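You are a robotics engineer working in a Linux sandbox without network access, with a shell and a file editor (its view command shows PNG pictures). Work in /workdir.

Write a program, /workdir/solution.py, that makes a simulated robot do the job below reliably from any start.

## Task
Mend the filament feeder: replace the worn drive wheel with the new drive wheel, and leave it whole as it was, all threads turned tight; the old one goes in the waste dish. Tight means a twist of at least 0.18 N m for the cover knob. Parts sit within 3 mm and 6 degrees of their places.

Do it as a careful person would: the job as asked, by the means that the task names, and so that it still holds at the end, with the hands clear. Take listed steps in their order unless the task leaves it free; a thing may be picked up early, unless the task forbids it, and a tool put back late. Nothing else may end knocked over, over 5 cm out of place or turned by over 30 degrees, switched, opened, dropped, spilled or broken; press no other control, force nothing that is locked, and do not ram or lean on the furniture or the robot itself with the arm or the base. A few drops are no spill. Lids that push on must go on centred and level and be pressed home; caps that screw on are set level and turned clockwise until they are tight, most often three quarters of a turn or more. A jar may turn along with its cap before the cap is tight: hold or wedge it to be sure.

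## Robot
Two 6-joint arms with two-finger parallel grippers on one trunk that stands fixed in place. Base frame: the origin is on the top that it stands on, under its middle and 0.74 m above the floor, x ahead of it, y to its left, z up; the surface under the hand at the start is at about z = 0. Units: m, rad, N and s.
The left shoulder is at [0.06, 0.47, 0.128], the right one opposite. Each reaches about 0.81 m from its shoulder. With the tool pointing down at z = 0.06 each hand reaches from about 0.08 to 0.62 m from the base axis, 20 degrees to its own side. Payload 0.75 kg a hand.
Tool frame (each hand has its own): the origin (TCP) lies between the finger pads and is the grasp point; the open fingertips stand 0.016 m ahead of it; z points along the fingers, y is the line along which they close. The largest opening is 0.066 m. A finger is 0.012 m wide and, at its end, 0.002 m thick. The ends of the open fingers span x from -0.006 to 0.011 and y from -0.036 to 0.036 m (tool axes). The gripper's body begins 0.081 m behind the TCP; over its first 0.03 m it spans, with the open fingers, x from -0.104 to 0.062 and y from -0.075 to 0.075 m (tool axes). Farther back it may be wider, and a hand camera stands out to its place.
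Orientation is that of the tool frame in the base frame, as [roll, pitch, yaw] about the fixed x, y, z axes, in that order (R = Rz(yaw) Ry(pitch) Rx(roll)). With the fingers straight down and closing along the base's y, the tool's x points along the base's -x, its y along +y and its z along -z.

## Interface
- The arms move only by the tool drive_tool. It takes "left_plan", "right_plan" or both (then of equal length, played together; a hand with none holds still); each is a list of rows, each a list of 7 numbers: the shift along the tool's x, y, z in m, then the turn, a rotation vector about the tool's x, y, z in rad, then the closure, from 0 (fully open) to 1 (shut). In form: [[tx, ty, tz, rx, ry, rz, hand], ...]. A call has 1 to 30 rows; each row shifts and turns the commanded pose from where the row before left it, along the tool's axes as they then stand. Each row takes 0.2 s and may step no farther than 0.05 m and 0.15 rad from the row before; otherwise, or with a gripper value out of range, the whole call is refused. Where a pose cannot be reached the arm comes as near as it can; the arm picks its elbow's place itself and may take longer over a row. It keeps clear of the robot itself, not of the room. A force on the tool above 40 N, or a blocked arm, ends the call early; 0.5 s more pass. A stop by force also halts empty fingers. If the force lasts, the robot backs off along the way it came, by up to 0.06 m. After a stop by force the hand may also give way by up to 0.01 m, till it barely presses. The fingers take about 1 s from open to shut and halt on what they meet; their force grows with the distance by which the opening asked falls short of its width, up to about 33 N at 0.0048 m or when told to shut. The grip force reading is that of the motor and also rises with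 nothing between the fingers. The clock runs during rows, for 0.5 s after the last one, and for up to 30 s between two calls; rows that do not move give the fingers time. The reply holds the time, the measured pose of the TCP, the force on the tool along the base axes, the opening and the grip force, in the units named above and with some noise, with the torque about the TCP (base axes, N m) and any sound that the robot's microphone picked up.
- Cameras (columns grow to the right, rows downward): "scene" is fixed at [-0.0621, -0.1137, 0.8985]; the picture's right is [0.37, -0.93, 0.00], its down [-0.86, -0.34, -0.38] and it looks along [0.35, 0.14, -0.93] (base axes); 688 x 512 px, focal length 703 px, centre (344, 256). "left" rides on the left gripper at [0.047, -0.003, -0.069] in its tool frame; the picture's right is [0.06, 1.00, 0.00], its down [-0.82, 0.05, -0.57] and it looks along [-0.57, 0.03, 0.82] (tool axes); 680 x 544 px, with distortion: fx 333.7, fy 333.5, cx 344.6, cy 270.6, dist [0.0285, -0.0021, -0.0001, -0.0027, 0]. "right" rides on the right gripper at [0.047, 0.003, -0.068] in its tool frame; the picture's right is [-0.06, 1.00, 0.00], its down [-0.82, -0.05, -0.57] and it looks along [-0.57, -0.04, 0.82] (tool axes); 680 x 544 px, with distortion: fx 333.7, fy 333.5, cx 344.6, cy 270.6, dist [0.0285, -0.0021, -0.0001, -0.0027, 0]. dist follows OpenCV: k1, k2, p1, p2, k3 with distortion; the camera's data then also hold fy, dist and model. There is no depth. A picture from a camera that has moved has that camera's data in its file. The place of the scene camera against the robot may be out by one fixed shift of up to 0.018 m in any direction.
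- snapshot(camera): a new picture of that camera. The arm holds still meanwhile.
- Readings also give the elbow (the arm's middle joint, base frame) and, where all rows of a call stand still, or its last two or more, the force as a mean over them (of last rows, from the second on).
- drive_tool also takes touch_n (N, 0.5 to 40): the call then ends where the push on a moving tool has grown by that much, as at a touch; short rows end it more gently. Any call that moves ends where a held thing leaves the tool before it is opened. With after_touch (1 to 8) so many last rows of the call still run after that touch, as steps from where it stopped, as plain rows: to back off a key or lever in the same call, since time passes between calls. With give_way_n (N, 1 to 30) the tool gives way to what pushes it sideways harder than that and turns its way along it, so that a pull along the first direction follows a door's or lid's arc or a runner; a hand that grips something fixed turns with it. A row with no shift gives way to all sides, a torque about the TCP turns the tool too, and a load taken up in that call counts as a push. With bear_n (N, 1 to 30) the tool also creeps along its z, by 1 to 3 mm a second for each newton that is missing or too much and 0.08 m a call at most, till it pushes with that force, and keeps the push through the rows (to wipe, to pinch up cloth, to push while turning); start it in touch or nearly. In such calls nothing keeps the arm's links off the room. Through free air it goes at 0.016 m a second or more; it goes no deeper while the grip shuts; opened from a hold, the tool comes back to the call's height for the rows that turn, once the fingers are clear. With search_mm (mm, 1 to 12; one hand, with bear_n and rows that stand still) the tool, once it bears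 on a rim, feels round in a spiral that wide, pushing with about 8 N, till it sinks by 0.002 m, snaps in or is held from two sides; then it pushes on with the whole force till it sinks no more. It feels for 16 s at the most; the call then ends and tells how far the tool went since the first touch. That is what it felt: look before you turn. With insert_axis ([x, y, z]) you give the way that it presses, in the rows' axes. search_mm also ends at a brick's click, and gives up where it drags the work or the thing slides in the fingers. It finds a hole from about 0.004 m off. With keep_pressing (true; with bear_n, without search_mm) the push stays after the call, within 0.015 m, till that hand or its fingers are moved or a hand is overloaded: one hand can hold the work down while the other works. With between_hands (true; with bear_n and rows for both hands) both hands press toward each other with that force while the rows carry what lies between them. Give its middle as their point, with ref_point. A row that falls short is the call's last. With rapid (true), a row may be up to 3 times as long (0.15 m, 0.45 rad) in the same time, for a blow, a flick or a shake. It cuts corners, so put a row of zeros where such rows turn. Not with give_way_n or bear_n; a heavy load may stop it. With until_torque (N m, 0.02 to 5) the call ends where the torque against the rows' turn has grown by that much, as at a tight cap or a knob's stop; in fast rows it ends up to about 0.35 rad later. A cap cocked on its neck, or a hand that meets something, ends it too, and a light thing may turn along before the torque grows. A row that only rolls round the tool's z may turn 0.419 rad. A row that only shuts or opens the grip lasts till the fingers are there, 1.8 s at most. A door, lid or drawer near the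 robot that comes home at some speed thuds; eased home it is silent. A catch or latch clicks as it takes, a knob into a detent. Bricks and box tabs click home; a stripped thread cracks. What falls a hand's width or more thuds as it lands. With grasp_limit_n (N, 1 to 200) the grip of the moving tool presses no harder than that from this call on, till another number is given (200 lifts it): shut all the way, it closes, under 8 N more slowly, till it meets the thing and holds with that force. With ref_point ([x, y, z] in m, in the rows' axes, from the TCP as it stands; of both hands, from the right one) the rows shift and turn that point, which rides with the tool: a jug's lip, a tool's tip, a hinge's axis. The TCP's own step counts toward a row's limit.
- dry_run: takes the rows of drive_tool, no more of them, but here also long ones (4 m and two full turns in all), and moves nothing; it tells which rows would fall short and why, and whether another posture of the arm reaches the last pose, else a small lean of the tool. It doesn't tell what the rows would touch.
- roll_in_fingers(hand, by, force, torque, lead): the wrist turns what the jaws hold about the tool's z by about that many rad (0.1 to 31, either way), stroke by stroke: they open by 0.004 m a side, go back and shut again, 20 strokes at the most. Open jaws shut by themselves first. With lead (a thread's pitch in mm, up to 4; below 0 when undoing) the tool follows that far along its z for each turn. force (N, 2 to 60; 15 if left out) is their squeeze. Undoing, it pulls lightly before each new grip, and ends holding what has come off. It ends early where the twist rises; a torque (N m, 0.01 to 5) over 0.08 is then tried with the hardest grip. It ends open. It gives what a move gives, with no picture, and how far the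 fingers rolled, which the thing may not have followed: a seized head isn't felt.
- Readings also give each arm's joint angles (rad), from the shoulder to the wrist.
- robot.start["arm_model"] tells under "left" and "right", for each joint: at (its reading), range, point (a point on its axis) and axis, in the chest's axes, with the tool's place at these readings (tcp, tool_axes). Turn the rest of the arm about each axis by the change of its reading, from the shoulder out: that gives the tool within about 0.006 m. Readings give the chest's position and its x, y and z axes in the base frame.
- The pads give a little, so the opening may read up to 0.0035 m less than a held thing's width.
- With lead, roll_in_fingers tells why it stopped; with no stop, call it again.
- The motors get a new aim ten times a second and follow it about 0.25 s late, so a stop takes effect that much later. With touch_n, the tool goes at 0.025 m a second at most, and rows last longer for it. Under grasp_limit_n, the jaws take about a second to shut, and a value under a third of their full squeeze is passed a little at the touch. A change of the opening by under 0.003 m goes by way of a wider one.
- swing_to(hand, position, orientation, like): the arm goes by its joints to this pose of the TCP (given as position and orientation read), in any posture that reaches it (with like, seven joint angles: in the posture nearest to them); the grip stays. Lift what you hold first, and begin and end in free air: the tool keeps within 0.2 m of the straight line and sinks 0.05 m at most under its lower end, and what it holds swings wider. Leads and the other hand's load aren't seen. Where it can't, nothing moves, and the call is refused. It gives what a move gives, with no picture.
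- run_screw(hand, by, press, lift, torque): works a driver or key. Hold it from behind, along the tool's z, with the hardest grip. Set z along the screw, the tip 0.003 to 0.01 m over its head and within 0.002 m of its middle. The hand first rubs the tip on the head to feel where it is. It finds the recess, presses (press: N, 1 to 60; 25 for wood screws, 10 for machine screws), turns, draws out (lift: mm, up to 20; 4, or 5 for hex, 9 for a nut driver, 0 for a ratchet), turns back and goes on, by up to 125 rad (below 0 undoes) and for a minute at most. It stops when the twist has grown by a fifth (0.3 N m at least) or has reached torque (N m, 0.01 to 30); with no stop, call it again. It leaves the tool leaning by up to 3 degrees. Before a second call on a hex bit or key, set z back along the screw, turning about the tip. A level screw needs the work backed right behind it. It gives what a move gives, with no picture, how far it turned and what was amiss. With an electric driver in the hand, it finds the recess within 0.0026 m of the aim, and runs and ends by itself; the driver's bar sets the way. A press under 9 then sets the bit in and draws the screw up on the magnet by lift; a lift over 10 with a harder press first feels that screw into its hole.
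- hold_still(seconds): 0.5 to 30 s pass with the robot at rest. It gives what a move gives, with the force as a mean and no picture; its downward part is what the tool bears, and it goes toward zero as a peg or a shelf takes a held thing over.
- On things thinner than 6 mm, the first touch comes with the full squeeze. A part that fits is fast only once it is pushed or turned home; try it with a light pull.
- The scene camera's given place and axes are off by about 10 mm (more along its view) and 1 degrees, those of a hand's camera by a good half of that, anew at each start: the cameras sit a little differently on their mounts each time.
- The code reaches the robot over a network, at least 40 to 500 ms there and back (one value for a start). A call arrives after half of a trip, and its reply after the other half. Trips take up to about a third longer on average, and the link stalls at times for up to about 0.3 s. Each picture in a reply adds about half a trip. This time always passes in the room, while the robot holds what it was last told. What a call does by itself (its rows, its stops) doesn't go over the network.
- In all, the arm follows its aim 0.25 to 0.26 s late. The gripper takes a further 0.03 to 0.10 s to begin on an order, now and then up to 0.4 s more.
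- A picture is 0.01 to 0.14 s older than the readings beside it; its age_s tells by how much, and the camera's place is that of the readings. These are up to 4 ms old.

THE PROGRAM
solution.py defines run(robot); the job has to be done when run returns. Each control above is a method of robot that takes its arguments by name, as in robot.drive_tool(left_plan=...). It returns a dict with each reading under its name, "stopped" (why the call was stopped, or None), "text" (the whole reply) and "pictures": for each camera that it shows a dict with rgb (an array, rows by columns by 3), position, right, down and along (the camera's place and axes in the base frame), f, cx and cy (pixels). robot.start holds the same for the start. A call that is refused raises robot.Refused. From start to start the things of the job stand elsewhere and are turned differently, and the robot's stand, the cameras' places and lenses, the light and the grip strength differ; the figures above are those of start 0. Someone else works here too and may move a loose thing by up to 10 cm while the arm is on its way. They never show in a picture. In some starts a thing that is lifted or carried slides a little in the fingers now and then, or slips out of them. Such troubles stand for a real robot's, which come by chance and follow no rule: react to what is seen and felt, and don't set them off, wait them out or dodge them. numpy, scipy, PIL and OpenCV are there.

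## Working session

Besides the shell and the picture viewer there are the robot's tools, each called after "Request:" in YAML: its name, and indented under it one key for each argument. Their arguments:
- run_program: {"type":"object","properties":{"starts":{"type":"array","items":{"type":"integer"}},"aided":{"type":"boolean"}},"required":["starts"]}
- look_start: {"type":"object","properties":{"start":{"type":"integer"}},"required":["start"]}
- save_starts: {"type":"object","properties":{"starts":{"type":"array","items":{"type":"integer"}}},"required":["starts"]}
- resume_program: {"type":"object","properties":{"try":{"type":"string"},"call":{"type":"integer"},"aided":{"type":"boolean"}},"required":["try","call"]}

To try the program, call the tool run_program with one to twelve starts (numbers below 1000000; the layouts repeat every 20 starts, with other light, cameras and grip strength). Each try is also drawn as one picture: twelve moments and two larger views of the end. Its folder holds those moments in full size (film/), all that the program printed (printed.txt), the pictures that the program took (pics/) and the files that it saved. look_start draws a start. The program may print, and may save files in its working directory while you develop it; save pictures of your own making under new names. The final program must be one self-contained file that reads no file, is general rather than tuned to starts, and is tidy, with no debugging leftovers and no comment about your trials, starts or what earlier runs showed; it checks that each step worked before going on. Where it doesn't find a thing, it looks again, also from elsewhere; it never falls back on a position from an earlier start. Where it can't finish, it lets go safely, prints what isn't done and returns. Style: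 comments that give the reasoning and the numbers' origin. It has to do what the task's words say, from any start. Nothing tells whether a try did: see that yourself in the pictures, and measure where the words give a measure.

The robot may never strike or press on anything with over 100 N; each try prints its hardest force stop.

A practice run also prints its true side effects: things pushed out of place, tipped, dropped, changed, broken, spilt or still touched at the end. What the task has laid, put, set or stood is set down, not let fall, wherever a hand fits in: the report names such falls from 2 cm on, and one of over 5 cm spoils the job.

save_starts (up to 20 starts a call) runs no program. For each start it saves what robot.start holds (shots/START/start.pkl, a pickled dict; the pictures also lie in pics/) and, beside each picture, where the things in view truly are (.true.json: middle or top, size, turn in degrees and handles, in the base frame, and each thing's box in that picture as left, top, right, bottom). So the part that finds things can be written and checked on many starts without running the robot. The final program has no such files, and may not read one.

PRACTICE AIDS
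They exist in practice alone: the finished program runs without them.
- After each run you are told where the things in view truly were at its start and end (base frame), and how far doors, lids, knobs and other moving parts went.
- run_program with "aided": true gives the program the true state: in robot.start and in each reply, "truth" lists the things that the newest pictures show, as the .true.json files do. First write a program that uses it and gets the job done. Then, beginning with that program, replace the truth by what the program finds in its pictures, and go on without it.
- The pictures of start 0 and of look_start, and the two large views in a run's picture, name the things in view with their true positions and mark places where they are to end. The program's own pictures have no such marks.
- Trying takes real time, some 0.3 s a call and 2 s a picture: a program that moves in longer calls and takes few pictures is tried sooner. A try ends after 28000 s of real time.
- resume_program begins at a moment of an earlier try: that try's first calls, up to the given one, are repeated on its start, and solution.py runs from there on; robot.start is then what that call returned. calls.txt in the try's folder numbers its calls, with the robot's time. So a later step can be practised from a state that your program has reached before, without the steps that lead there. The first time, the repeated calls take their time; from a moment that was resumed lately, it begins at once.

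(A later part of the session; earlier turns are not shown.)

View /workdir/my/m0.png

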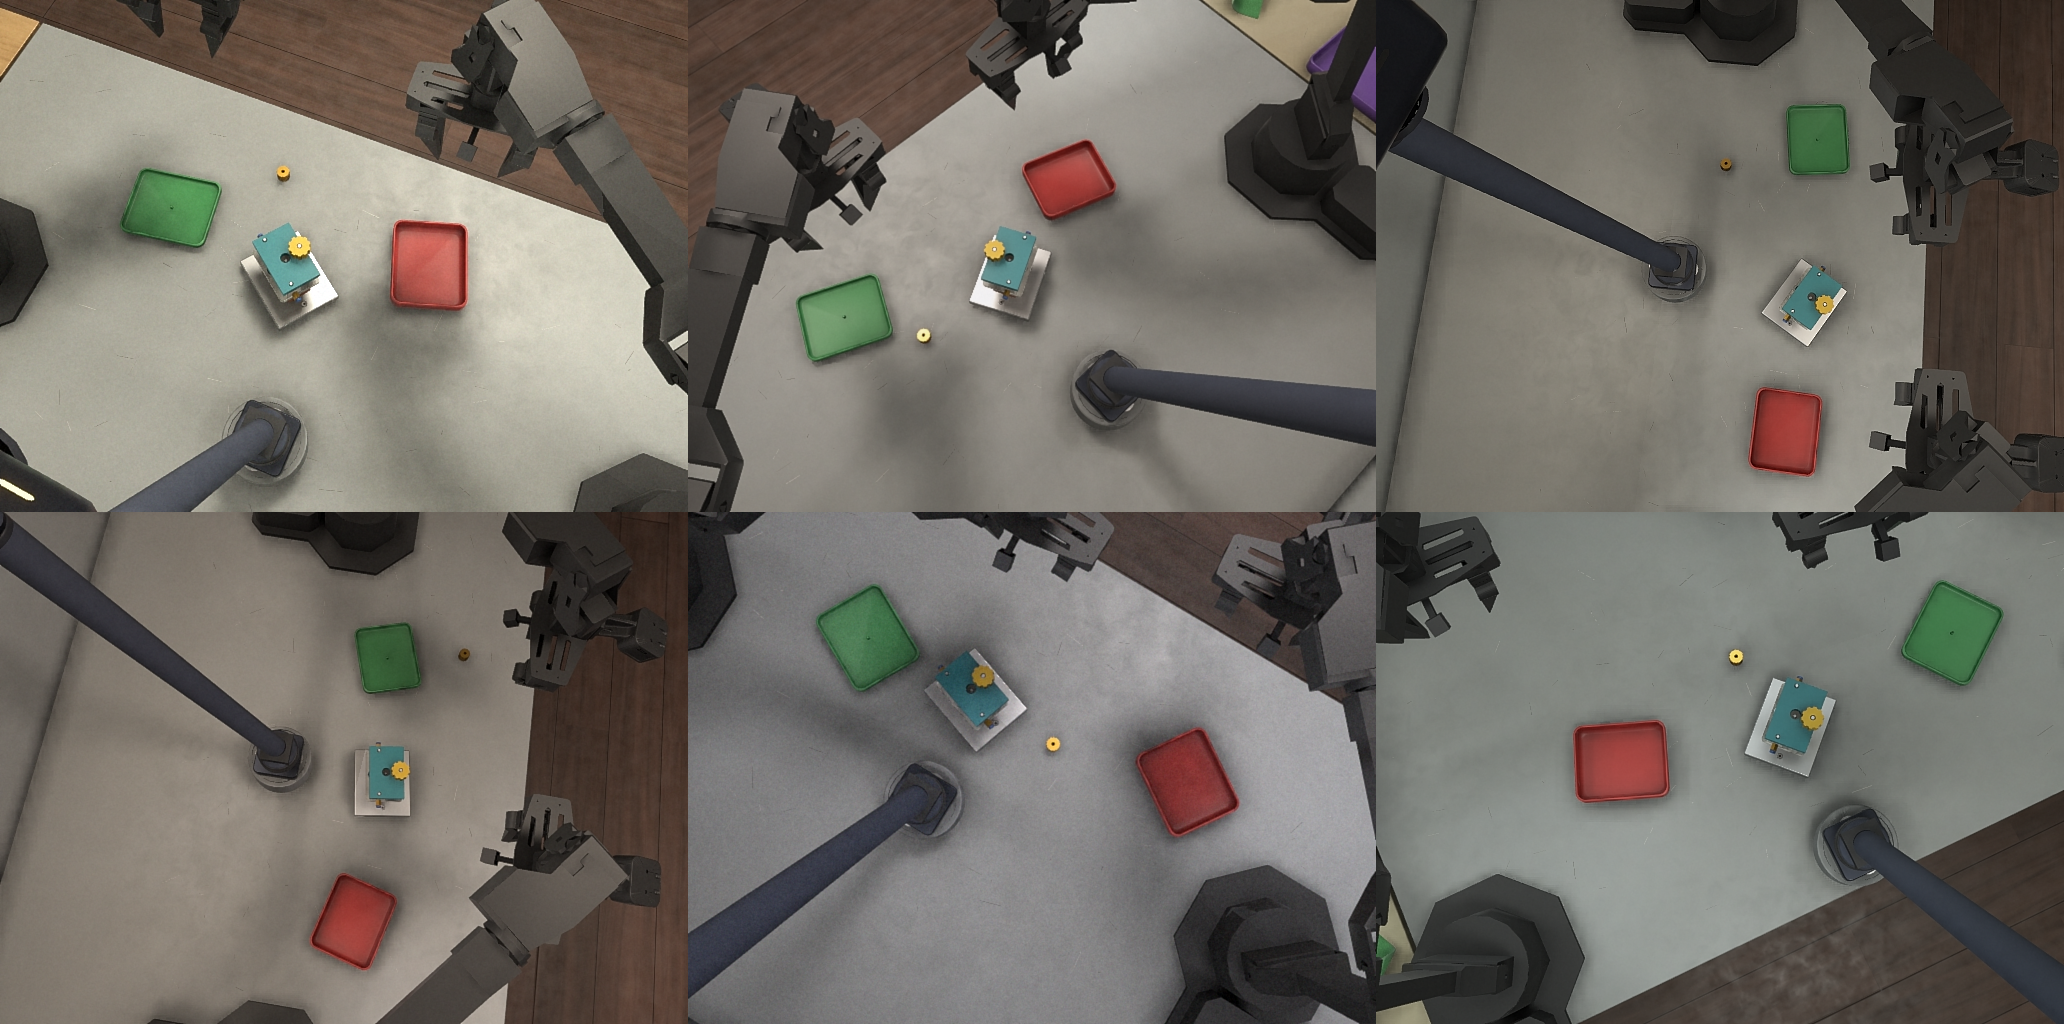

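```bash
cd /workdir; python3 -c "
import cv2,numpy as np,json
out=[]
for s in range(20):
    im=cv2.imread(f'shots/{s}/pics/000_scene.png')
    t=json.load(open(f'shots/{s}/pics/000_scene.true.json'))['things']
    b=[o for o in t if o['name']=='filament feeder'][0]['box']
    cx,cy=(b[0]+b[2])//2,(b[1]+b[3])//2
    c=im[cy-60:cy+60,cx-60:cx+60]
    out.append(cv2.resize(c,None,fx=3.3,fy=3.3,interpolation=cv2.INTER_CUBIC))
cv2.imwrite('my/f.png',np.vstack([np.hstack(out[i:i+5]) for i in range(0,20,5)]))
for s in range(20):
    t=json.load(open(f'shots/{s}/pics/000_scene.true.json'))['things']
    d={o['name']:o for o in t}
    print(s,*[(n[:6],d[n]['centre'][:2],d[n]['yaw']) for n in ['filament feeder','new drive wheel','waste dish','spares dish'] if n in d], d['new drive wheel']['centre'][2])
"
```

```text
0 ('filame', [0.204, 0.061], 53.0) ('new dr', [0.347, 0.132], 132.0) ('waste ', [0.293, -0.105], 18.0) ('spares', [0.24, 0.253], 99.0) 0.008
1 ('filame', [0.211, -0.014], 120.0) ('new dr', [0.227, 0.134], 85.0) ('waste ', [0.269, -0.185], 72.0) ('spares', [0.325, 0.2], 67.0) 0.008
2 ('filame', [0.209, -0.031], 59.0) ('new dr', [0.064, 0.184], 18.0) ('waste ', [0.192, -0.23], 87.0) ('spares', [0.213, 0.242], 97.0) 0.008
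3 ('filame', [0.167, -0.008], 99.0) ('new dr', [0.274, 0.238], -49.0) ('waste ', [0.155, -0.229], 75.0) ('spares', [0.145, 0.211], 107.0) 0.008
4 ('filame', [0.148, 0.016], 72.0) ('new dr', [0.15, -0.103], 180.0) ('waste ', [0.199, -0.28], 56.0) ('spares', [0.144, 0.183], 62.0) 0.008
5 ('filame', [0.173, 0.004], -46.0) ('new dr', [0.289, 0.028], -51.0) ('waste ', [0.226, 0.223], -111.0) ('spares', [0.197, -0.247], -53.0) 0.008
6 ('filame', [0.356, -0.095], 88.0) ('new dr', [0.234, 0.176], 68.0) ('waste ', [0.308, -0.247], 54.0) ('spares', [0.356, 0.165], 109.0) 0.008
7 ('filame', [0.214, -0.014], 118.0) ('new dr', [0.226, 0.235], -170.0) ('waste ', [0.228, -0.291], 96.0) ('spares', [0.303, 0.139], 83.0) 0.008
8 ('filame', [0.145, 0.0], -54.0) ('new dr', [0.079, -0.213], -143.0) ('waste ', [0.141, 0.213], -89.0) ('spares', [0.212, -0.3], -83.0) 0.008
9 ('filame', [0.346, -0.071], 90.0) ('new dr', [0.157, 0.015], 85.0) ('waste ', [0.232, -0.277], 65.0) ('spares', [0.329, 0.188], 80.0) 0.008
10 ('filame', [0.233, -0.06], 49.0) ('new dr', [0.254, 0.157], -22.0) ('waste ', [0.252, -0.237], 82.0) ('spares', [0.226, 0.142], 106.0) 0.014
11 ('filame', [0.326, 0.031], -50.0) ('new dr', [0.29, -0.163], 20.0) ('waste ', [0.13, 0.172], -78.0) ('spares', [0.174, -0.294], -112.0) 0.008
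12 ('filame', [0.228, -0.024], 139.0) ('new dr', [0.219, 0.183], 71.0) ('waste ', [0.302, -0.221], 101.0) ('spares', [0.309, 0.177], 77.0) 0.008
13 ('filame', [0.36, -0.088], 72.0) ('new dr', [0.128, 0.223], 152.0) ('waste ', [0.247, -0.253], 68.0) ('spares', [0.276, 0.187], 73.0) 0.008
14 ('filame', [0.277, -0.024], 58.0) ('new dr', [0.125, 0.089], -76.0) ('waste ', [0.321, -0.25], 93.0) ('spares', [0.273, 0.245], 113.0) 0.008
15 ('filame', [0.251, -0.042], 101.0) ('new dr', [0.356, -0.071], 40.0) ('waste ', [0.294, -0.251], 82.0) ('spares', [0.332, 0.169], 103.0) 0.008
16 ('filame', [0.229, -0.051], 39.0) ('new dr', [0.339, 0.189], 176.0) ('waste ', [0.25, -0.217], 67.0) ('spares', [0.231, 0.167], 61.0) 0.008
17 ('filame', [0.136, -0.071], 72.0) ('new dr', [0.137, 0.093], 44.0) ('waste ', [0.258, -0.227], 103.0) ('spares', [0.259, 0.185], 118.0) 0.008
18 ('filame', [0.308, -0.013], 108.0) ('new dr', [0.28, 0.18], 58.0) ('waste ', [0.261, -0.168], 88.0) ('spares', [0.298, 0.14], 102.0) 0.014
19 ('filame', [0.367, -0.028], 122.0) ('new dr', [0.289, 0.228], -78.0) ('waste ', [0.3, -0.206], 82.0) ('spares', [0.3, 0.188], 64.0) 0.014
```

View /workdir/my/f.png

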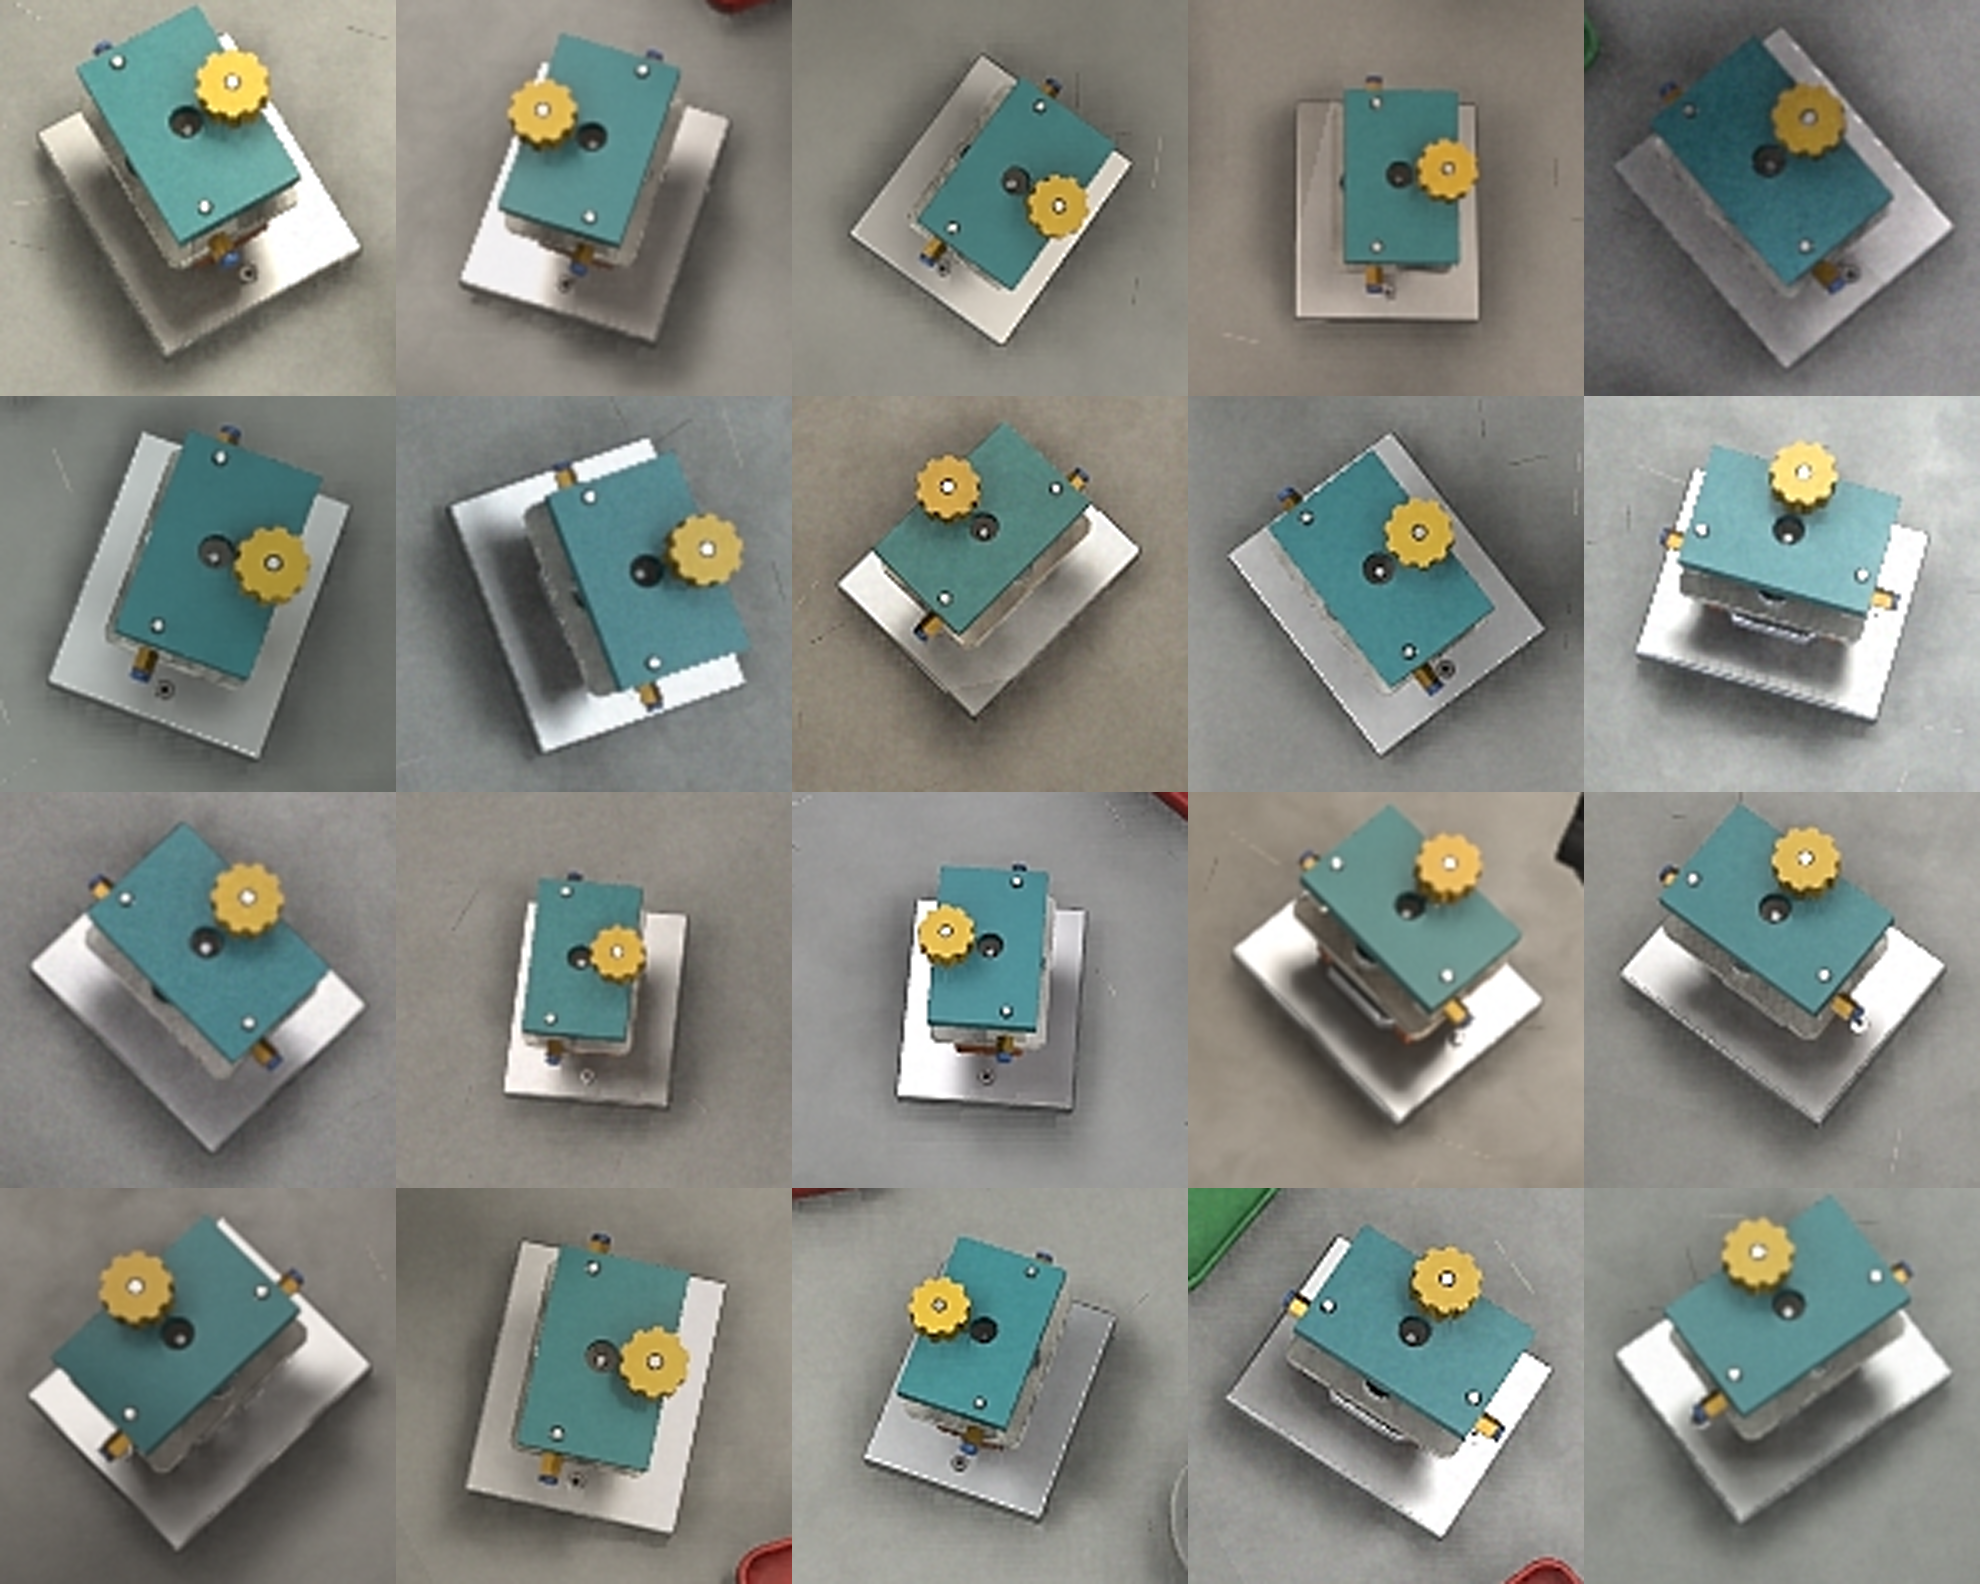

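```bash
cd /workdir; cat > lib0.py <<'EOF'
import numpy as np, cv2, pickle
from scipy.spatial.transform import Rotation as Rot
np.set_printoptions(precision=4, suppress=True, linewidth=160)
def pose(r, h):
    return np.array(r[h+'_position']), Rot.from_euler('xyz', r[h+'_orientation']).as_matrix()
def down(az):
    # az: heading of the tool's -x
    return Rot.from_euler('z', az).as_matrix() @ np.diag([-1.,1,-1])
def rows_to(p,R,p1,R1,g,step=0.03,turn=0.12):
    rv=Rot.from_matrix(R.T@R1).as_rotvec()
    n=max(1,int(np.ceil(max(np.linalg.norm(p1-p)/step,np.linalg.norm(rv)/turn))))
    rows=[];Rk=R
    for i in range(n):
        rows.append([*map(float,Rk.T@(p1-p)/n),*map(float,rv/n),g]);Rk=Rk@Rot.from_rotvec(rv/n).as_matrix()
    return rows
def err(r,h,p1,R1):
    p,R=pose(r,h)
    return (p-p1)*1000, np.degrees(Rot.from_matrix(R@R1.T).as_rotvec())
EOF
cat lib0.py > solution.py; cat >> solution.py <<'EOF'
def run(robot):
    r=robot.start
    T={o['name']:o for o in r['truth']} if isinstance(r['truth'],list) else r['truth']
    print(r['truth'])
    f=T['filament feeder']; c=np.array(f['centre']); yaw=np.radians(f['yaw'])
    h='left'
    def go(p1,R1,g=0.0):
        nonlocal r
        p,R=pose(r,h)
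        r=robot.drive_tool(**{h+'_plan':rows_to(p,R,p1,R1,g)})
        print('go',p1,'err',*err(r,h,p1,R1),r[h+'_force'],r['stopped'],r['time_s'],list(r['pictures']) if 'pictures' in r else None)
    az=yaw-np.pi
    R1=down(az)
    go(np.array([c[0],c[1],0.2]),R1)
    print(r['text'])
    for k in range(3):
        r=robot.drive_tool(left_plan=[[0]*7]*2); print('zero',*err(r,h,np.array([c[0],c[1],0.2]),R1),r['time_s'])
    s=robot.snapshot(camera='left'); print(s['text'], s.keys())
    for z in (0.16,0.13):
        go(np.array([c[0],c[1],z]),R1)
        robot.snapshot(camera='left')
    go(np.array([c[0],c[1],0.13]),R1,1.0)
    r=robot.drive_tool(left_plan=[[0]*6+[1.0]])
    robot.snapshot(camera='left')
    go(np.array([c[0],c[1],0.13]),R1,0.0)
    back=R1[:,0]
    go(np.array([c[0],c[1],0.15])+back*0.08,R1)
    go(np.array([c[0],c[1],0.08])+back*0.09,R1)
    robot.snapshot(camera='left')
    go(np.array([c[0],c[1],0.15])+back*0.08,R1)
    w=np.array(T['new drive wheel']['centre'])
    go(np.array([w[0],w[1],0.15]),down(-1.0))
    go(np.array([w[0],w[1],0.05]),down(-1.0))
    robot.snapshot(camera='left')
    go(np.array([w[0],w[1],0.02]),down(-1.0))
    robot.snapshot(camera='left')
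    go(np.array([w[0],w[1],0.15]),down(-1.0))
EOF
```

```text
(no output)
```

Request:
run_program:
  starts: [0]
  aided: true

```text
start 0: the program ran to its end; ended at 29 s after 23 calls; force stops 0; side effects: none; picture: runs/002_start0/film.png
truly, at the start (base frame, m): filament feeder middle [0.204, 0.061, 0.05], turned 53.0 degrees; new drive wheel middle [0.347, 0.132, 0.008], turned 132.0 degrees; feeder cover middle [0.205, 0.06, 0.082], turned 53.0 degrees; cover knob middle [0.22, 0.048, 0.092], turned 53.0 degrees; worn drive wheel middle [0.204, 0.061, 0.068], turned 53.0 degrees; waste top [0.293, -0.105, 0.004], turned 18.0 degrees; waste dish middle [0.293, -0.105, 0.011], turned 18.0 degrees; spares dish middle [0.24, 0.253, 0.007], turned 99.0 degrees
truly, at the end (base frame, m): filament feeder middle [0.204, 0.061, 0.05], turned 53.0 degrees; new drive wheel middle [0.347, 0.132, 0.008], turned 132.0 degrees; feeder cover middle [0.205, 0.06, 0.082], turned 53.0 degrees; cover knob middle [0.22, 0.048, 0.092], turned 53.0 degrees; worn drive wheel middle [0.204, 0.061, 0.068], turned 53.0 degrees; waste top [0.293, -0.105, 0.004], turned 18.0 degrees; spares dish middle [0.24, 0.253, 0.007], turned 99.0 degrees; waste dish middle [0.293, -0.105, 0.011], turned 18.0 degrees
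te dish', 'centre': [0.293, -0.105, 0.011], 'size': [0.12, 0.1, 0.022], 'yaw': 18.0, 'tilt': 0, 'foot_top_z': [0.0, 0.022]}, {'name': 'spares dish', 'centre': [0.24, 0.253, 0.007], 'size': [0.12, 0.1, 0.013], 'yaw': 99.0, 'tilt': 0, 'foot_top_z': [0.0, 0.013]}]
go [0.204 0.061 0.2  ] err [-0.6  4.5 -0.6] [ 0.4966 -0.4842  0.571 ] [-2.8, 10.7, -4.2] None 4.5 []
time_s: 4.5
left_position: [0.2034, 0.0655, 0.1994]
left_orientation: [3.14, -0.012, 0.935]
left_force: [-2.8, 10.7, -4.2]
left_torque: [-0.03, 0.04, 0.02]
left_gripper_width: 0.066
left_grasp_force: 0.1
left_joint angles: [1.236, 0.244, 0.0, 1.344, -0.012, 1.559, -0.972]
left_elbow: [0.103, 0.3472, 0.4051]
right_position: [0.3377, -0.1058, 0.2307]
right_orientation: [-3.133, -0.005, -3.14]
right_force: [-2.3, -3.2, -3.4]
right_torque: [0.18, -0.12, 0.02]
right_gripper_width: 0.066
right_grasp_force: 0.1
right_joint angles: [0.92, 0.367, 0.0, 1.058, 0.0, 1.728, 0.916]
right_elbow: [0.159, -0.34, 0.387]
left joints allow a turn about the tool's z of: [2.094, -4.014]
chest position: [0.0001, 0.0001, 0.128]
chest axes: [[1.0, 0.0, 0.0], [0.0, 1.0, 0.0], [0.0, 0.0, 1.0]]
zero [-0.4  3.5 -0.5] [ 0.4278 -0.5763  0.513 ] 5.7
zero [-0.4  3.2 -0.3] [ 0.4272 -0.5767  0.3984] 6.9
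zero [-0.4  3.  -0.2] [ 0.4272 -0.5767  0.3984] 8.1
taken dict_keys(['stopped', 'text', 'taken', 'truth', 'pictures'])
go [0.204 0.061 0.16 ] err [ 0.3 -3.3  6.6] [-0.5039 -0.3795 -0.4016] [0.3, -1.8, 4.8] None 9.8 []
go [0.204 0.061 0.13 ] err [-1.2 -1.8  0.3] [-0.2836  0.1    -0.1731] [0.9, -2.1, 4.1] None 11.4 []
go [0.204 0.061 0.13 ] err [-0.3 -1.9 -1.6] [-0.2428  0.1539 -0.0586] [-0.4, -1.3, 1.6] None 12.9 []
go [0.204 0.061 0.13 ] err [ 0.5  1.5 -4.4] [0.6735 0.0388 0.287 ] [0.4, -2.5, 1.0] None 15.9 []
go [0.2521 0.1249 0.15  ] err [ 2.0548 -1.7908 -6.9   ] [ 0.9958  0.3672 -0.1688] [5.4, -10.3, 2.0] None 17.5 []
go [0.2582 0.1329 0.08  ] err [-0.1634  0.6228 12.4   ] [-1.2591 -0.5285  0.0057] [0.1, -1.4, 3.8] None 18.9 []
go [0.2521 0.1249 0.15  ] err [  1.1548   6.6092 -17.7   ] [1.4322 1.0438 0.0062] [0.4, 0.8, -5.4] None 20.7 []
go [0.347 0.132 0.15 ] err [-4.7 -3.9 13. ] [-1.2696 -0.5669 -0.2656] [-7.9, 8.9, -4.6] None 23.7 []
go [0.347 0.132 0.05 ] err [ 3.9 -4.4  7.6] [-0.6752 -0.3275  0.3092] [0.8, -3.1, 3.5] None 25.2 []
go [0.347 0.132 0.02 ] err [ 0.7  1.5 -1.2] [ 0.0976 -0.0456  0.3098] [1.1, -2.7, 3.6] None 26.8 []
go [0.347 0.132 0.15 ] err [ -1.5   2.9 -23.8] [2.1881 1.788  0.0885] [-0.4, 1.3, -5.8] None 29.1 []
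```

```bash
cd /workdir; ls runs/002_start0 runs/002_start0/pics; cat runs/002_start0/calls.txt | cut -c1-200 | head -30; python3 -c "
import cv2,numpy as np,glob
fs=sorted(glob.glob('runs/002_start0/pics/*left.png'));print(fs)
ims=[cv2.imread(f) for f in fs][-7:]
ims=ims[1:]
cv2.imwrite('my/a.png',np.vstack([np.hstack(ims[:3]),np.hstack(ims[3:])]))
"
```

```text
runs/002_start0:
calls.txt
film
film.png
pics
printed.txt
solution.py

runs/002_start0/pics:
000_left.json
000_left.png
000_right.json
000_right.png
000_scene.json
000_scene.png
006_left.json
006_left.png
008_left.json
008_left.png
011_left.json
011_left.png
014_left.json
014_left.png
019_left.json
019_left.png
024_left.json
024_left.png
026_left.json
026_left.png
1 4.5 s drive_tool
2 5.7 s drive_tool
3 6.9 s drive_tool
4 8.1 s drive_tool
5 8.4 s snapshot
6 9.8 s drive_tool
7 10.0 s snapshot
8 11.4 s drive_tool
9 11.7 s snapshot
10 12.9 s drive_tool
11 14.0 s drive_tool
12 14.3 s snapshot
13 15.9 s drive_tool
14 17.5 s drive_tool
15 18.9 s drive_tool
16 19.3 s snapshot
17 20.7 s drive_tool
18 23.7 s drive_tool
19 25.2 s drive_tool
20 25.5 s snapshot
21 26.8 s drive_tool
22 27.1 s snapshot
23 29.1 s drive_tool
['runs/002_start0/pics/000_left.png', 'runs/002_start0/pics/006_left.png', 'runs/002_start0/pics/008_left.png', 'runs/002_start0/pics/011_left.png', 'runs/002_start0/pics/014_left.png', 'runs/002_start0/pics/019_left.png', 'runs/002_start0/pics/024_left.png', 'runs/002_start0/pics/026_left.png']
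```

View /workdir/my/a.png

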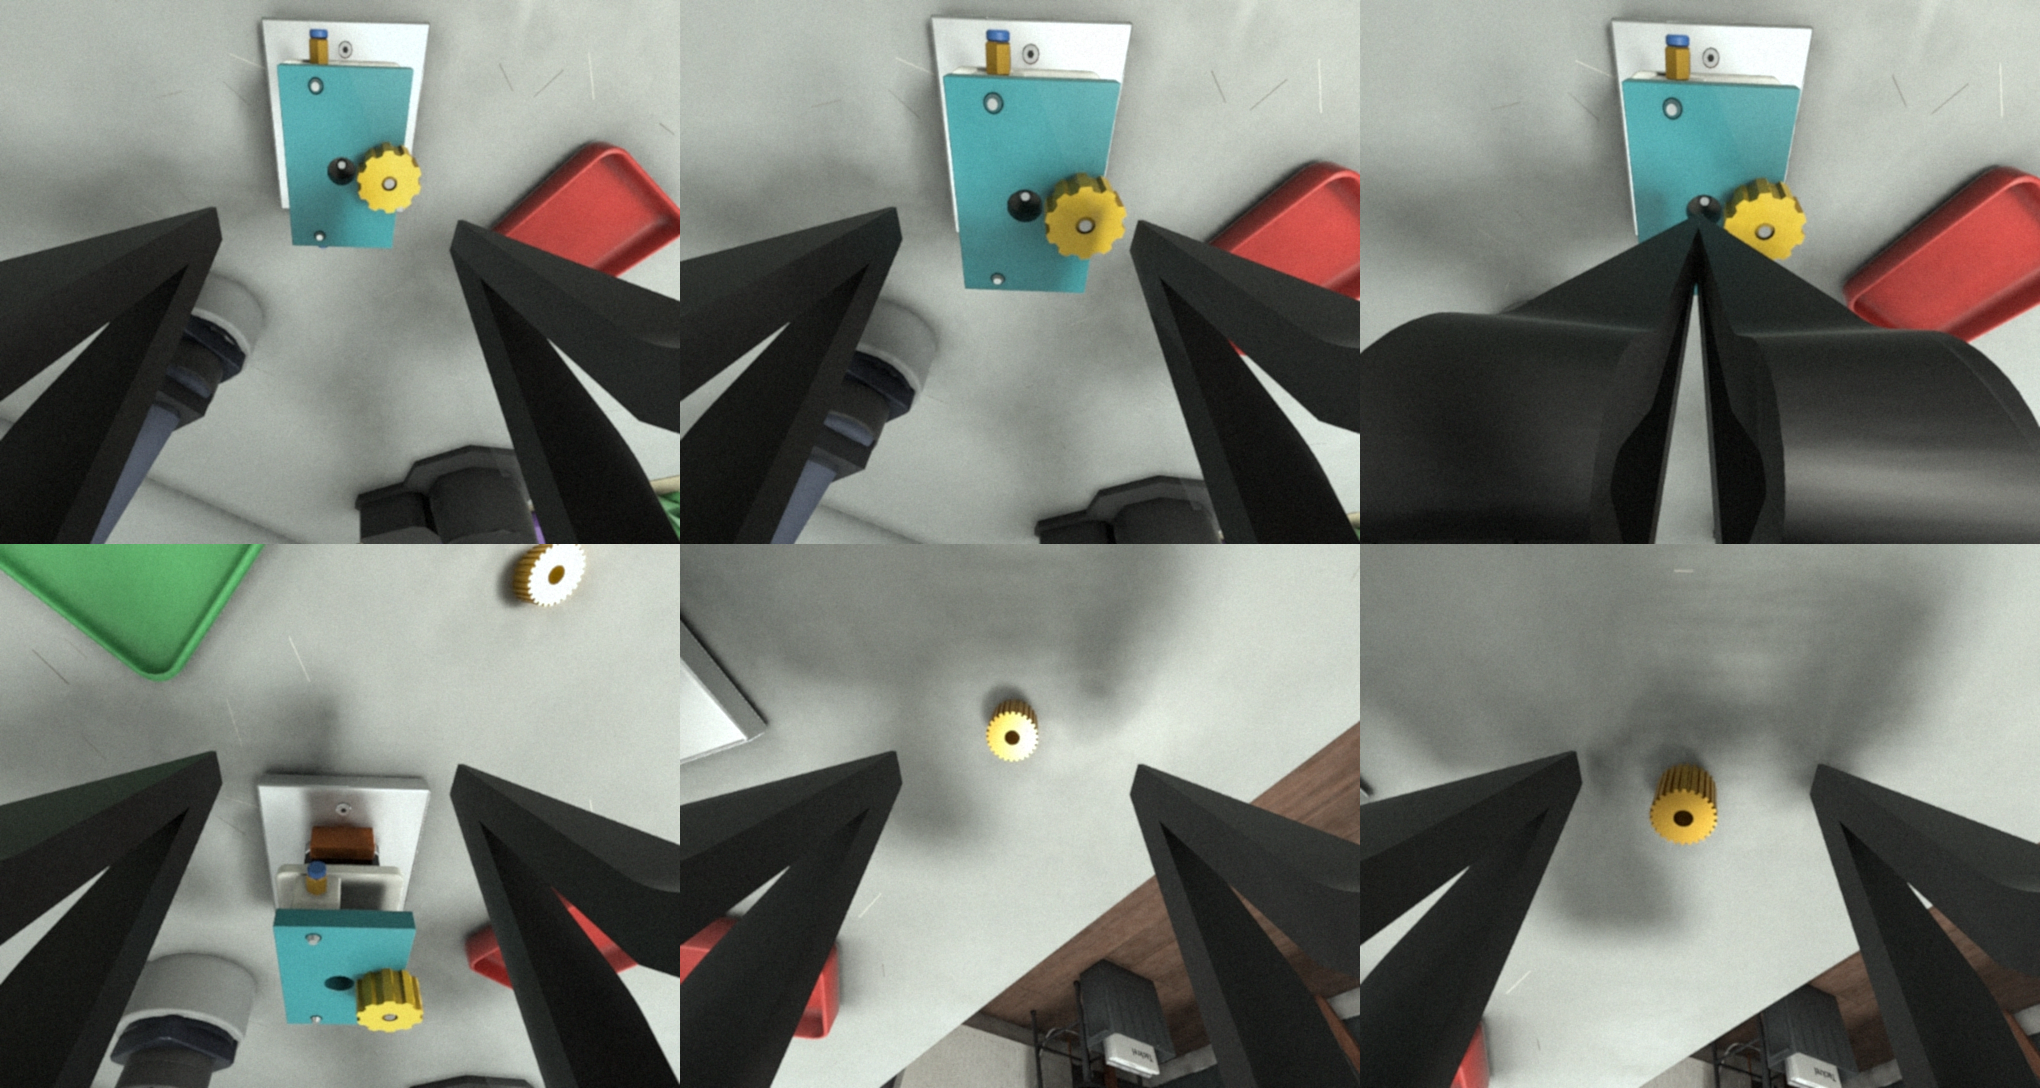

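```bash
cd /workdir; cat lib0.py > solution.py; cat >> solution.py <<'EOF'
def run(robot):
    r=robot.start
    h='left'
    pc,Rc=pose(r,h)
    log=[]
    def go(p1,R1,g=0.0,hold=0,tag='',**kw):
        nonlocal r,pc,Rc
        rows=rows_to(pc,Rc,p1,R1,g)+[[0]*6+[g]]*hold
        r=robot.drive_tool(**{h+'_plan':rows},**kw)
        pc,Rc=p1,R1
        log.append(dict(tag=tag,pc=pc,Rc=Rc,r={k:v for k,v in r.items() if k not in('pictures','truth','text')}))
    R1=down(-1.6); p0=np.array([0.27,0.0,0.16])
    go(p0,R1,hold=2)
    for i in range(4): go(p0,R1,hold=2)
    for ax in range(3):
        e=np.eye(3)[ax]
        for d in list(range(2,21,2))+list(range(18,-21,-2))+list(range(-18,1,2)):
            go(p0+e*d*0.001,R1,hold=2,tag='t%d'%ax)
    for ax in range(3):
        e=np.eye(3)[ax]
        for d in list(range(1,6))+list(range(4,-6,-1))+list(range(-4,1)):
            go(p0,Rot.from_rotvec(e*d*0.01).as_matrix()@R1,hold=2,tag='r%d'%ax)
    pickle.dump((robot.start['arm_model'],log),open('log.pkl','wb'))
EOF
```

```text
(no output)
```

Request:
run_program:
  starts: [0,1]

```text
start 0: the program ran to its end; ended at 263 s after 185 calls; force stops 1, the hardest at 40 N; side effects: none; picture: runs/003_start0/film.png
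truly, at the start (base frame, m): filament feeder middle [0.204, 0.061, 0.05], turned 53.0 degrees; new drive wheel middle [0.347, 0.132, 0.008], turned 132.0 degrees; feeder cover middle [0.205, 0.06, 0.082], turned 53.0 degrees; cover knob middle [0.22, 0.048, 0.092], turned 53.0 degrees; worn drive wheel middle [0.204, 0.061, 0.068], turned 53.0 degrees; waste top [0.293, -0.105, 0.004], turned 18.0 degrees; waste dish middle [0.293, -0.105, 0.011], turned 18.0 degrees; spares dish middle [0.24, 0.253, 0.007], turned 99.0 degrees
truly, at the end (base frame, m): filament feeder middle [0.204, 0.061, 0.05], turned 53.0 degrees; new drive wheel middle [0.347, 0.132, 0.008], turned 132.0 degrees; feeder cover middle [0.205, 0.06, 0.082], turned 53.0 degrees; cover knob middle [0.22, 0.048, 0.092], turned 53.0 degrees; worn drive wheel middle [0.204, 0.061, 0.068], turned 53.0 degrees; waste top [0.293, -0.105, 0.004], turned 18.0 degrees; waste dish middle [0.293, -0.105, 0.011], turned 18.0 degrees; spares dish middle [0.24, 0.253, 0.007], turned 99.0 degrees

start 1: the program ran to its end; ended at 249 s after 185 calls; force stops 0; side effects: none; picture: runs/003_start1/film.png
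truly, at the start (base frame, m): filament feeder middle [0.211, -0.014, 0.05], turned 120.0 degrees; new drive wheel middle [0.227, 0.134, 0.008], turned 85.0 degrees; feeder cover middle [0.212, -0.013, 0.082], turned 120.0 degrees; cover knob middle [0.228, -0.004, 0.092], turned 120.0 degrees; worn drive wheel middle [0.211, -0.014, 0.068], turned 120.0 degrees; waste top [0.269, -0.185, 0.004], turned 72.0 degrees; waste dish middle [0.269, -0.185, 0.011], turned 72.0 degrees; spares dish middle [0.325, 0.2, 0.007], turned 67.0 degrees
truly, at the end (base frame, m): filament feeder middle [0.211, -0.014, 0.05], turned 120.0 degrees; new drive wheel middle [0.227, 0.134, 0.008], turned 85.0 degrees; feeder cover middle [0.212, -0.013, 0.082], turned 120.0 degrees; cover knob middle [0.228, -0.004, 0.092], turned 120.0 degrees; worn drive wheel middle [0.211, -0.014, 0.068], turned 120.0 degrees; waste top [0.269, -0.185, 0.004], turned 72.0 degrees; waste dish middle [0.269, -0.185, 0.011], turned 72.0 degrees; spares dish middle [0.325, 0.2, 0.007], turned 67.0 degrees
```

```bash
cd /workdir; cat > kin.py <<'EOF'
from lib0 import *
IDX=[0,1,3,4,5,6]
class Kin:
    def __init__(s,m,chest=(0,0,0.128)):
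        s.at=np.array(m['at'])[IDX]; s.pt=np.array(m['point'])[IDX]+chest; s.ax=np.array(m['axis'])[IDX]
        s.ax/=np.linalg.norm(s.ax,axis=1)[:,None]
        s.tcp=np.array(m['tcp'])+chest; s.R=Rot.from_matrix(np.array(m['tool_axes']).T).as_matrix()
    def fk(s,q):
        R=np.eye(3);t=np.zeros(3);A=[];P=[]
        for i in range(6):
            A.append(R@s.ax[i]);P.append(R@s.pt[i]+t)
            Ri=Rot.from_rotvec(s.ax[i]*(q[i]-s.at[i])).as_matrix()
            t=t+R@(s.pt[i]-Ri@s.pt[i]);R=R@Ri
        p=R@s.tcp+t
        J=np.array([[*np.cross(a,p-o),*a] for a,o in zip(A,P)]).T
        return p,R@s.R,J
    def ik(s,p1,R1,q):
        q=q.copy()
        for i in range(20):
            p,R,J=s.fk(q)
            q+=np.linalg.solve(J,np.r_[p1-p,Rot.from_matrix(R1@R.T).as_rotvec()])
        return q
EOF
cat > an1.py <<'EOF'
from kin import *
import matplotlib; matplotlib.use('Agg'); import matplotlib.pyplot as plt
import sys
fig,ax=plt.subplots(6,2,figsize=(18,14))
for c,run in enumerate(sys.argv[1:]):
    m,log=pickle.load(open(f'runs/{run}/log.pkl','rb'))
    K=Kin(m['left'])
    Q=[];QC=[];TAU=[]
    for l in log:
        r=l['r'];q=np.array(r['left_joint angles'])[IDX]
        if r['stopped']: print(r['stopped'], r['left_position'])
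        p,R,J=K.fk(q);pm,Rm=pose(r,'left')
        qm=K.ik(pm,Rm,q);qc=K.ik(l['pc'],l['Rc'],q)
        Q.append(qm);QC.append(qc);TAU.append(J.T@np.r_[r['left_force'],r['left_torque']])
    print((p-pm)*1000,q-qm)
    Q=np.array(Q);QC=np.array(QC);TAU=np.array(TAU)
    for j in range(6):
        ax[j,c].plot(QC[:,j]-QC[0,j],'.-');ax[j,c].plot(Q[:,j]-QC[0,j],'.-');ax[j,c].plot((QC-Q)[:,j],'k');ax[j,c].grid()
        print(j,np.polyfit((QC-Q)[:,j],TAU[:,j],1),np.corrcoef((QC-Q)[:,j],TAU[:,j])[0,1])
plt.tight_layout();plt.savefig('my/a.png',dpi=90)
EOF
python3 an1.py 003_start0 003_start1
```

```text
Traceback (most recent call last):
  File "/workdir/an1.py", line 2, in <module>
    import matplotlib; matplotlib.use('Agg'); import matplotlib.pyplot as plt
    ^^^^^^^^^^^^^^^^^
ModuleNotFoundError: No module named 'matplotlib'
```

View /workdir/runs/003_start0/film.png

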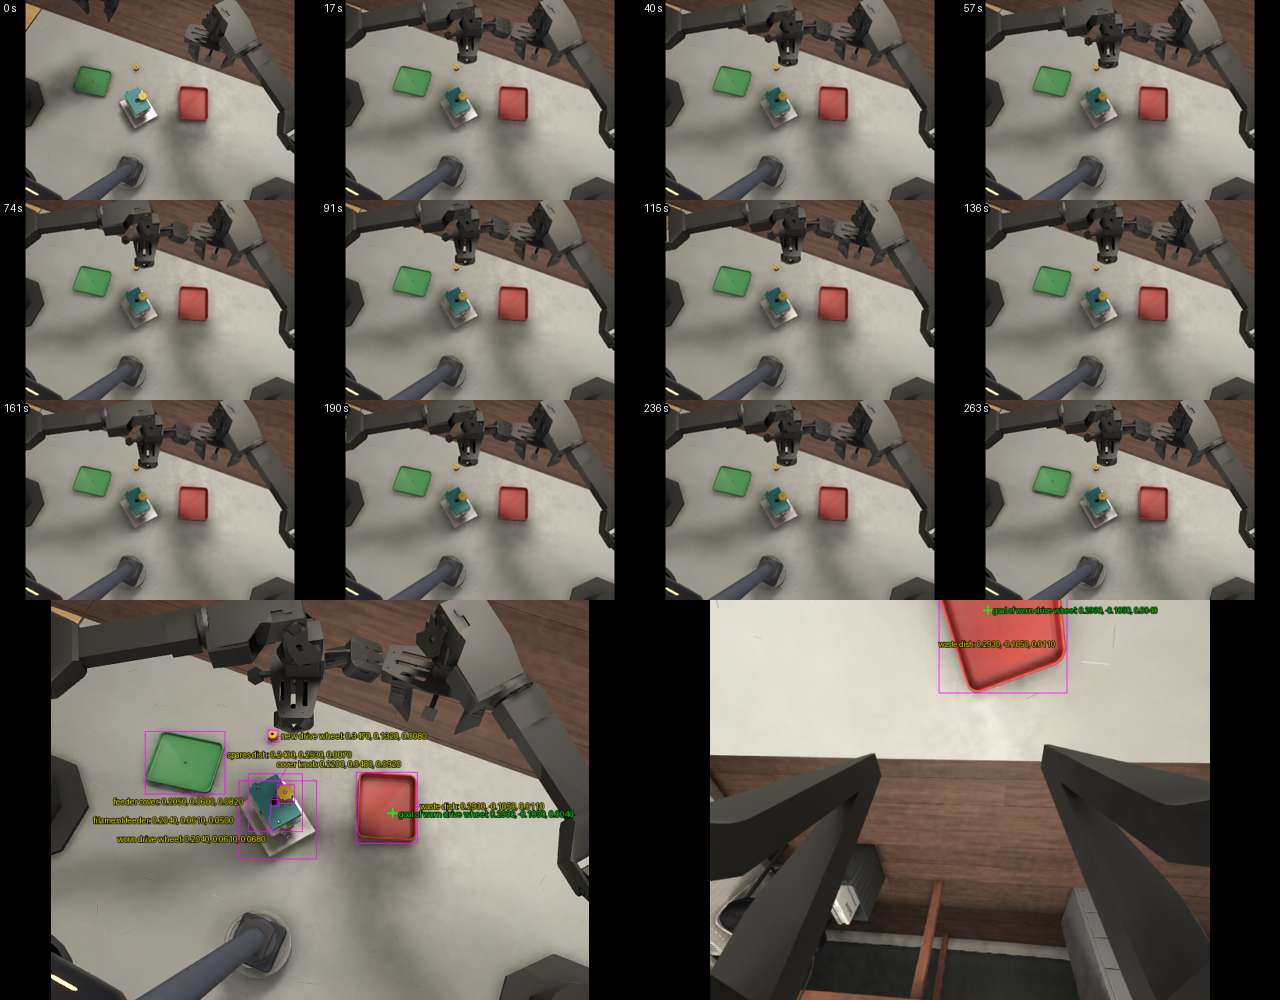

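```bash
cd /workdir; cat > plot.py <<'EOF'
import numpy as np, cv2
COL=[(200,60,0),(0,120,255),(0,0,0),(0,160,0),(180,0,180),(0,0,220)]
def panel(series,w=900,h=220,title='',xs=None):
    im=np.full((h,w,3),255,np.uint8)
    lo=min(np.nanmin(s) for s in series);hi=max(np.nanmax(s) for s in series)
    if hi==lo: hi=lo+1
    st=10**np.floor(np.log10((hi-lo)/2.5))
    if (hi-lo)/st>12: st*=2.5
    Y=lambda v:int(h-10-(v-lo)/(hi-lo)*(h-25))
    for g in np.arange(np.ceil(lo/st),hi/st+1e-9)*st:
        cv2.line(im,(50,Y(g)),(w,Y(g)),(215,215,215) if abs(g)>1e-12 else (130,130,130),1);cv2.putText(im,'%.4g'%g,(0,Y(g)+4),0,0.38,(0,0,0))
    for s,c in zip(series,COL):
        x=np.arange(len(s)) if xs is None else np.asarray(xs)
        pts=np.array([[55+(x[i]-x.min())*(w-60)/max(1e-9,x.max()-x.min()),Y(v)] for i,v in enumerate(s)],np.int32)
        cv2.polylines(im,[pts],False,c,1,cv2.LINE_AA)
        for p in pts: cv2.circle(im,tuple(map(int,p)),1,c,-1)
    cv2.putText(im,title,(60,12),0,0.45,(0,0,0));return im
EOF
cat > an1.py <<'EOF'
from kin import *
from plot import *
import sys
cols=[]
for c,run in enumerate(sys.argv[1:]):
    m,log=pickle.load(open(f'runs/{run}/log.pkl','rb'))
    K=Kin(m['left'])
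    Q=[];QC=[];TAU=[]
    for l in log:
        r=l['r'];q=np.array(r['left_joint angles'])[IDX]
        if r['stopped']: print(r['stopped'], r['left_position'])
        p,R,J=K.fk(q);pm,Rm=pose(r,'left')
        qm=K.ik(pm,Rm,q);qc=K.ik(l['pc'],l['Rc'],q)
        Q.append(qm);QC.append(qc);TAU.append(J.T@np.r_[r['left_force'],r['left_torque']])
    print((p-pm)*1000,q-qm)
    Q=np.array(Q);QC=np.array(QC);TAU=np.array(TAU)
    P=[]
    for j in range(6):
        P.append(panel([QC[:,j]-QC[0,j],Q[:,j]-QC[0,j],(QC-Q)[:,j]],title=f'j{j} cmd, meas, diff'))
        print(j,np.polyfit((QC-Q)[:,j],TAU[:,j],1),np.corrcoef((QC-Q)[:,j],TAU[:,j])[0,1])
    cols.append(np.vstack(P))
    cols.append(np.vstack([panel([TAU[:,j]],title='tau') for j in range(6)]))
cv2.imwrite('my/a.png',np.hstack(cols))
EOF
python3 an1.py 003_start1
```

```text
[-0.4695  0.2672  0.1704] [ 0.0004 -0.0014  0.0018  0.0006  0.0003  0.0012]
0 [-158.2556   -0.2778] -0.9929896505122812
1 [-44.9709  -1.2842] -0.26162869768914193
2 [-336.4631    0.8392] -0.8385422315749745
3 [-64.3578   0.3075] -0.8605135429607498
4 [159.8241   0.7206] 0.3480267677230946
5 [-15.7034  -0.0118] -0.9876420358160422
```

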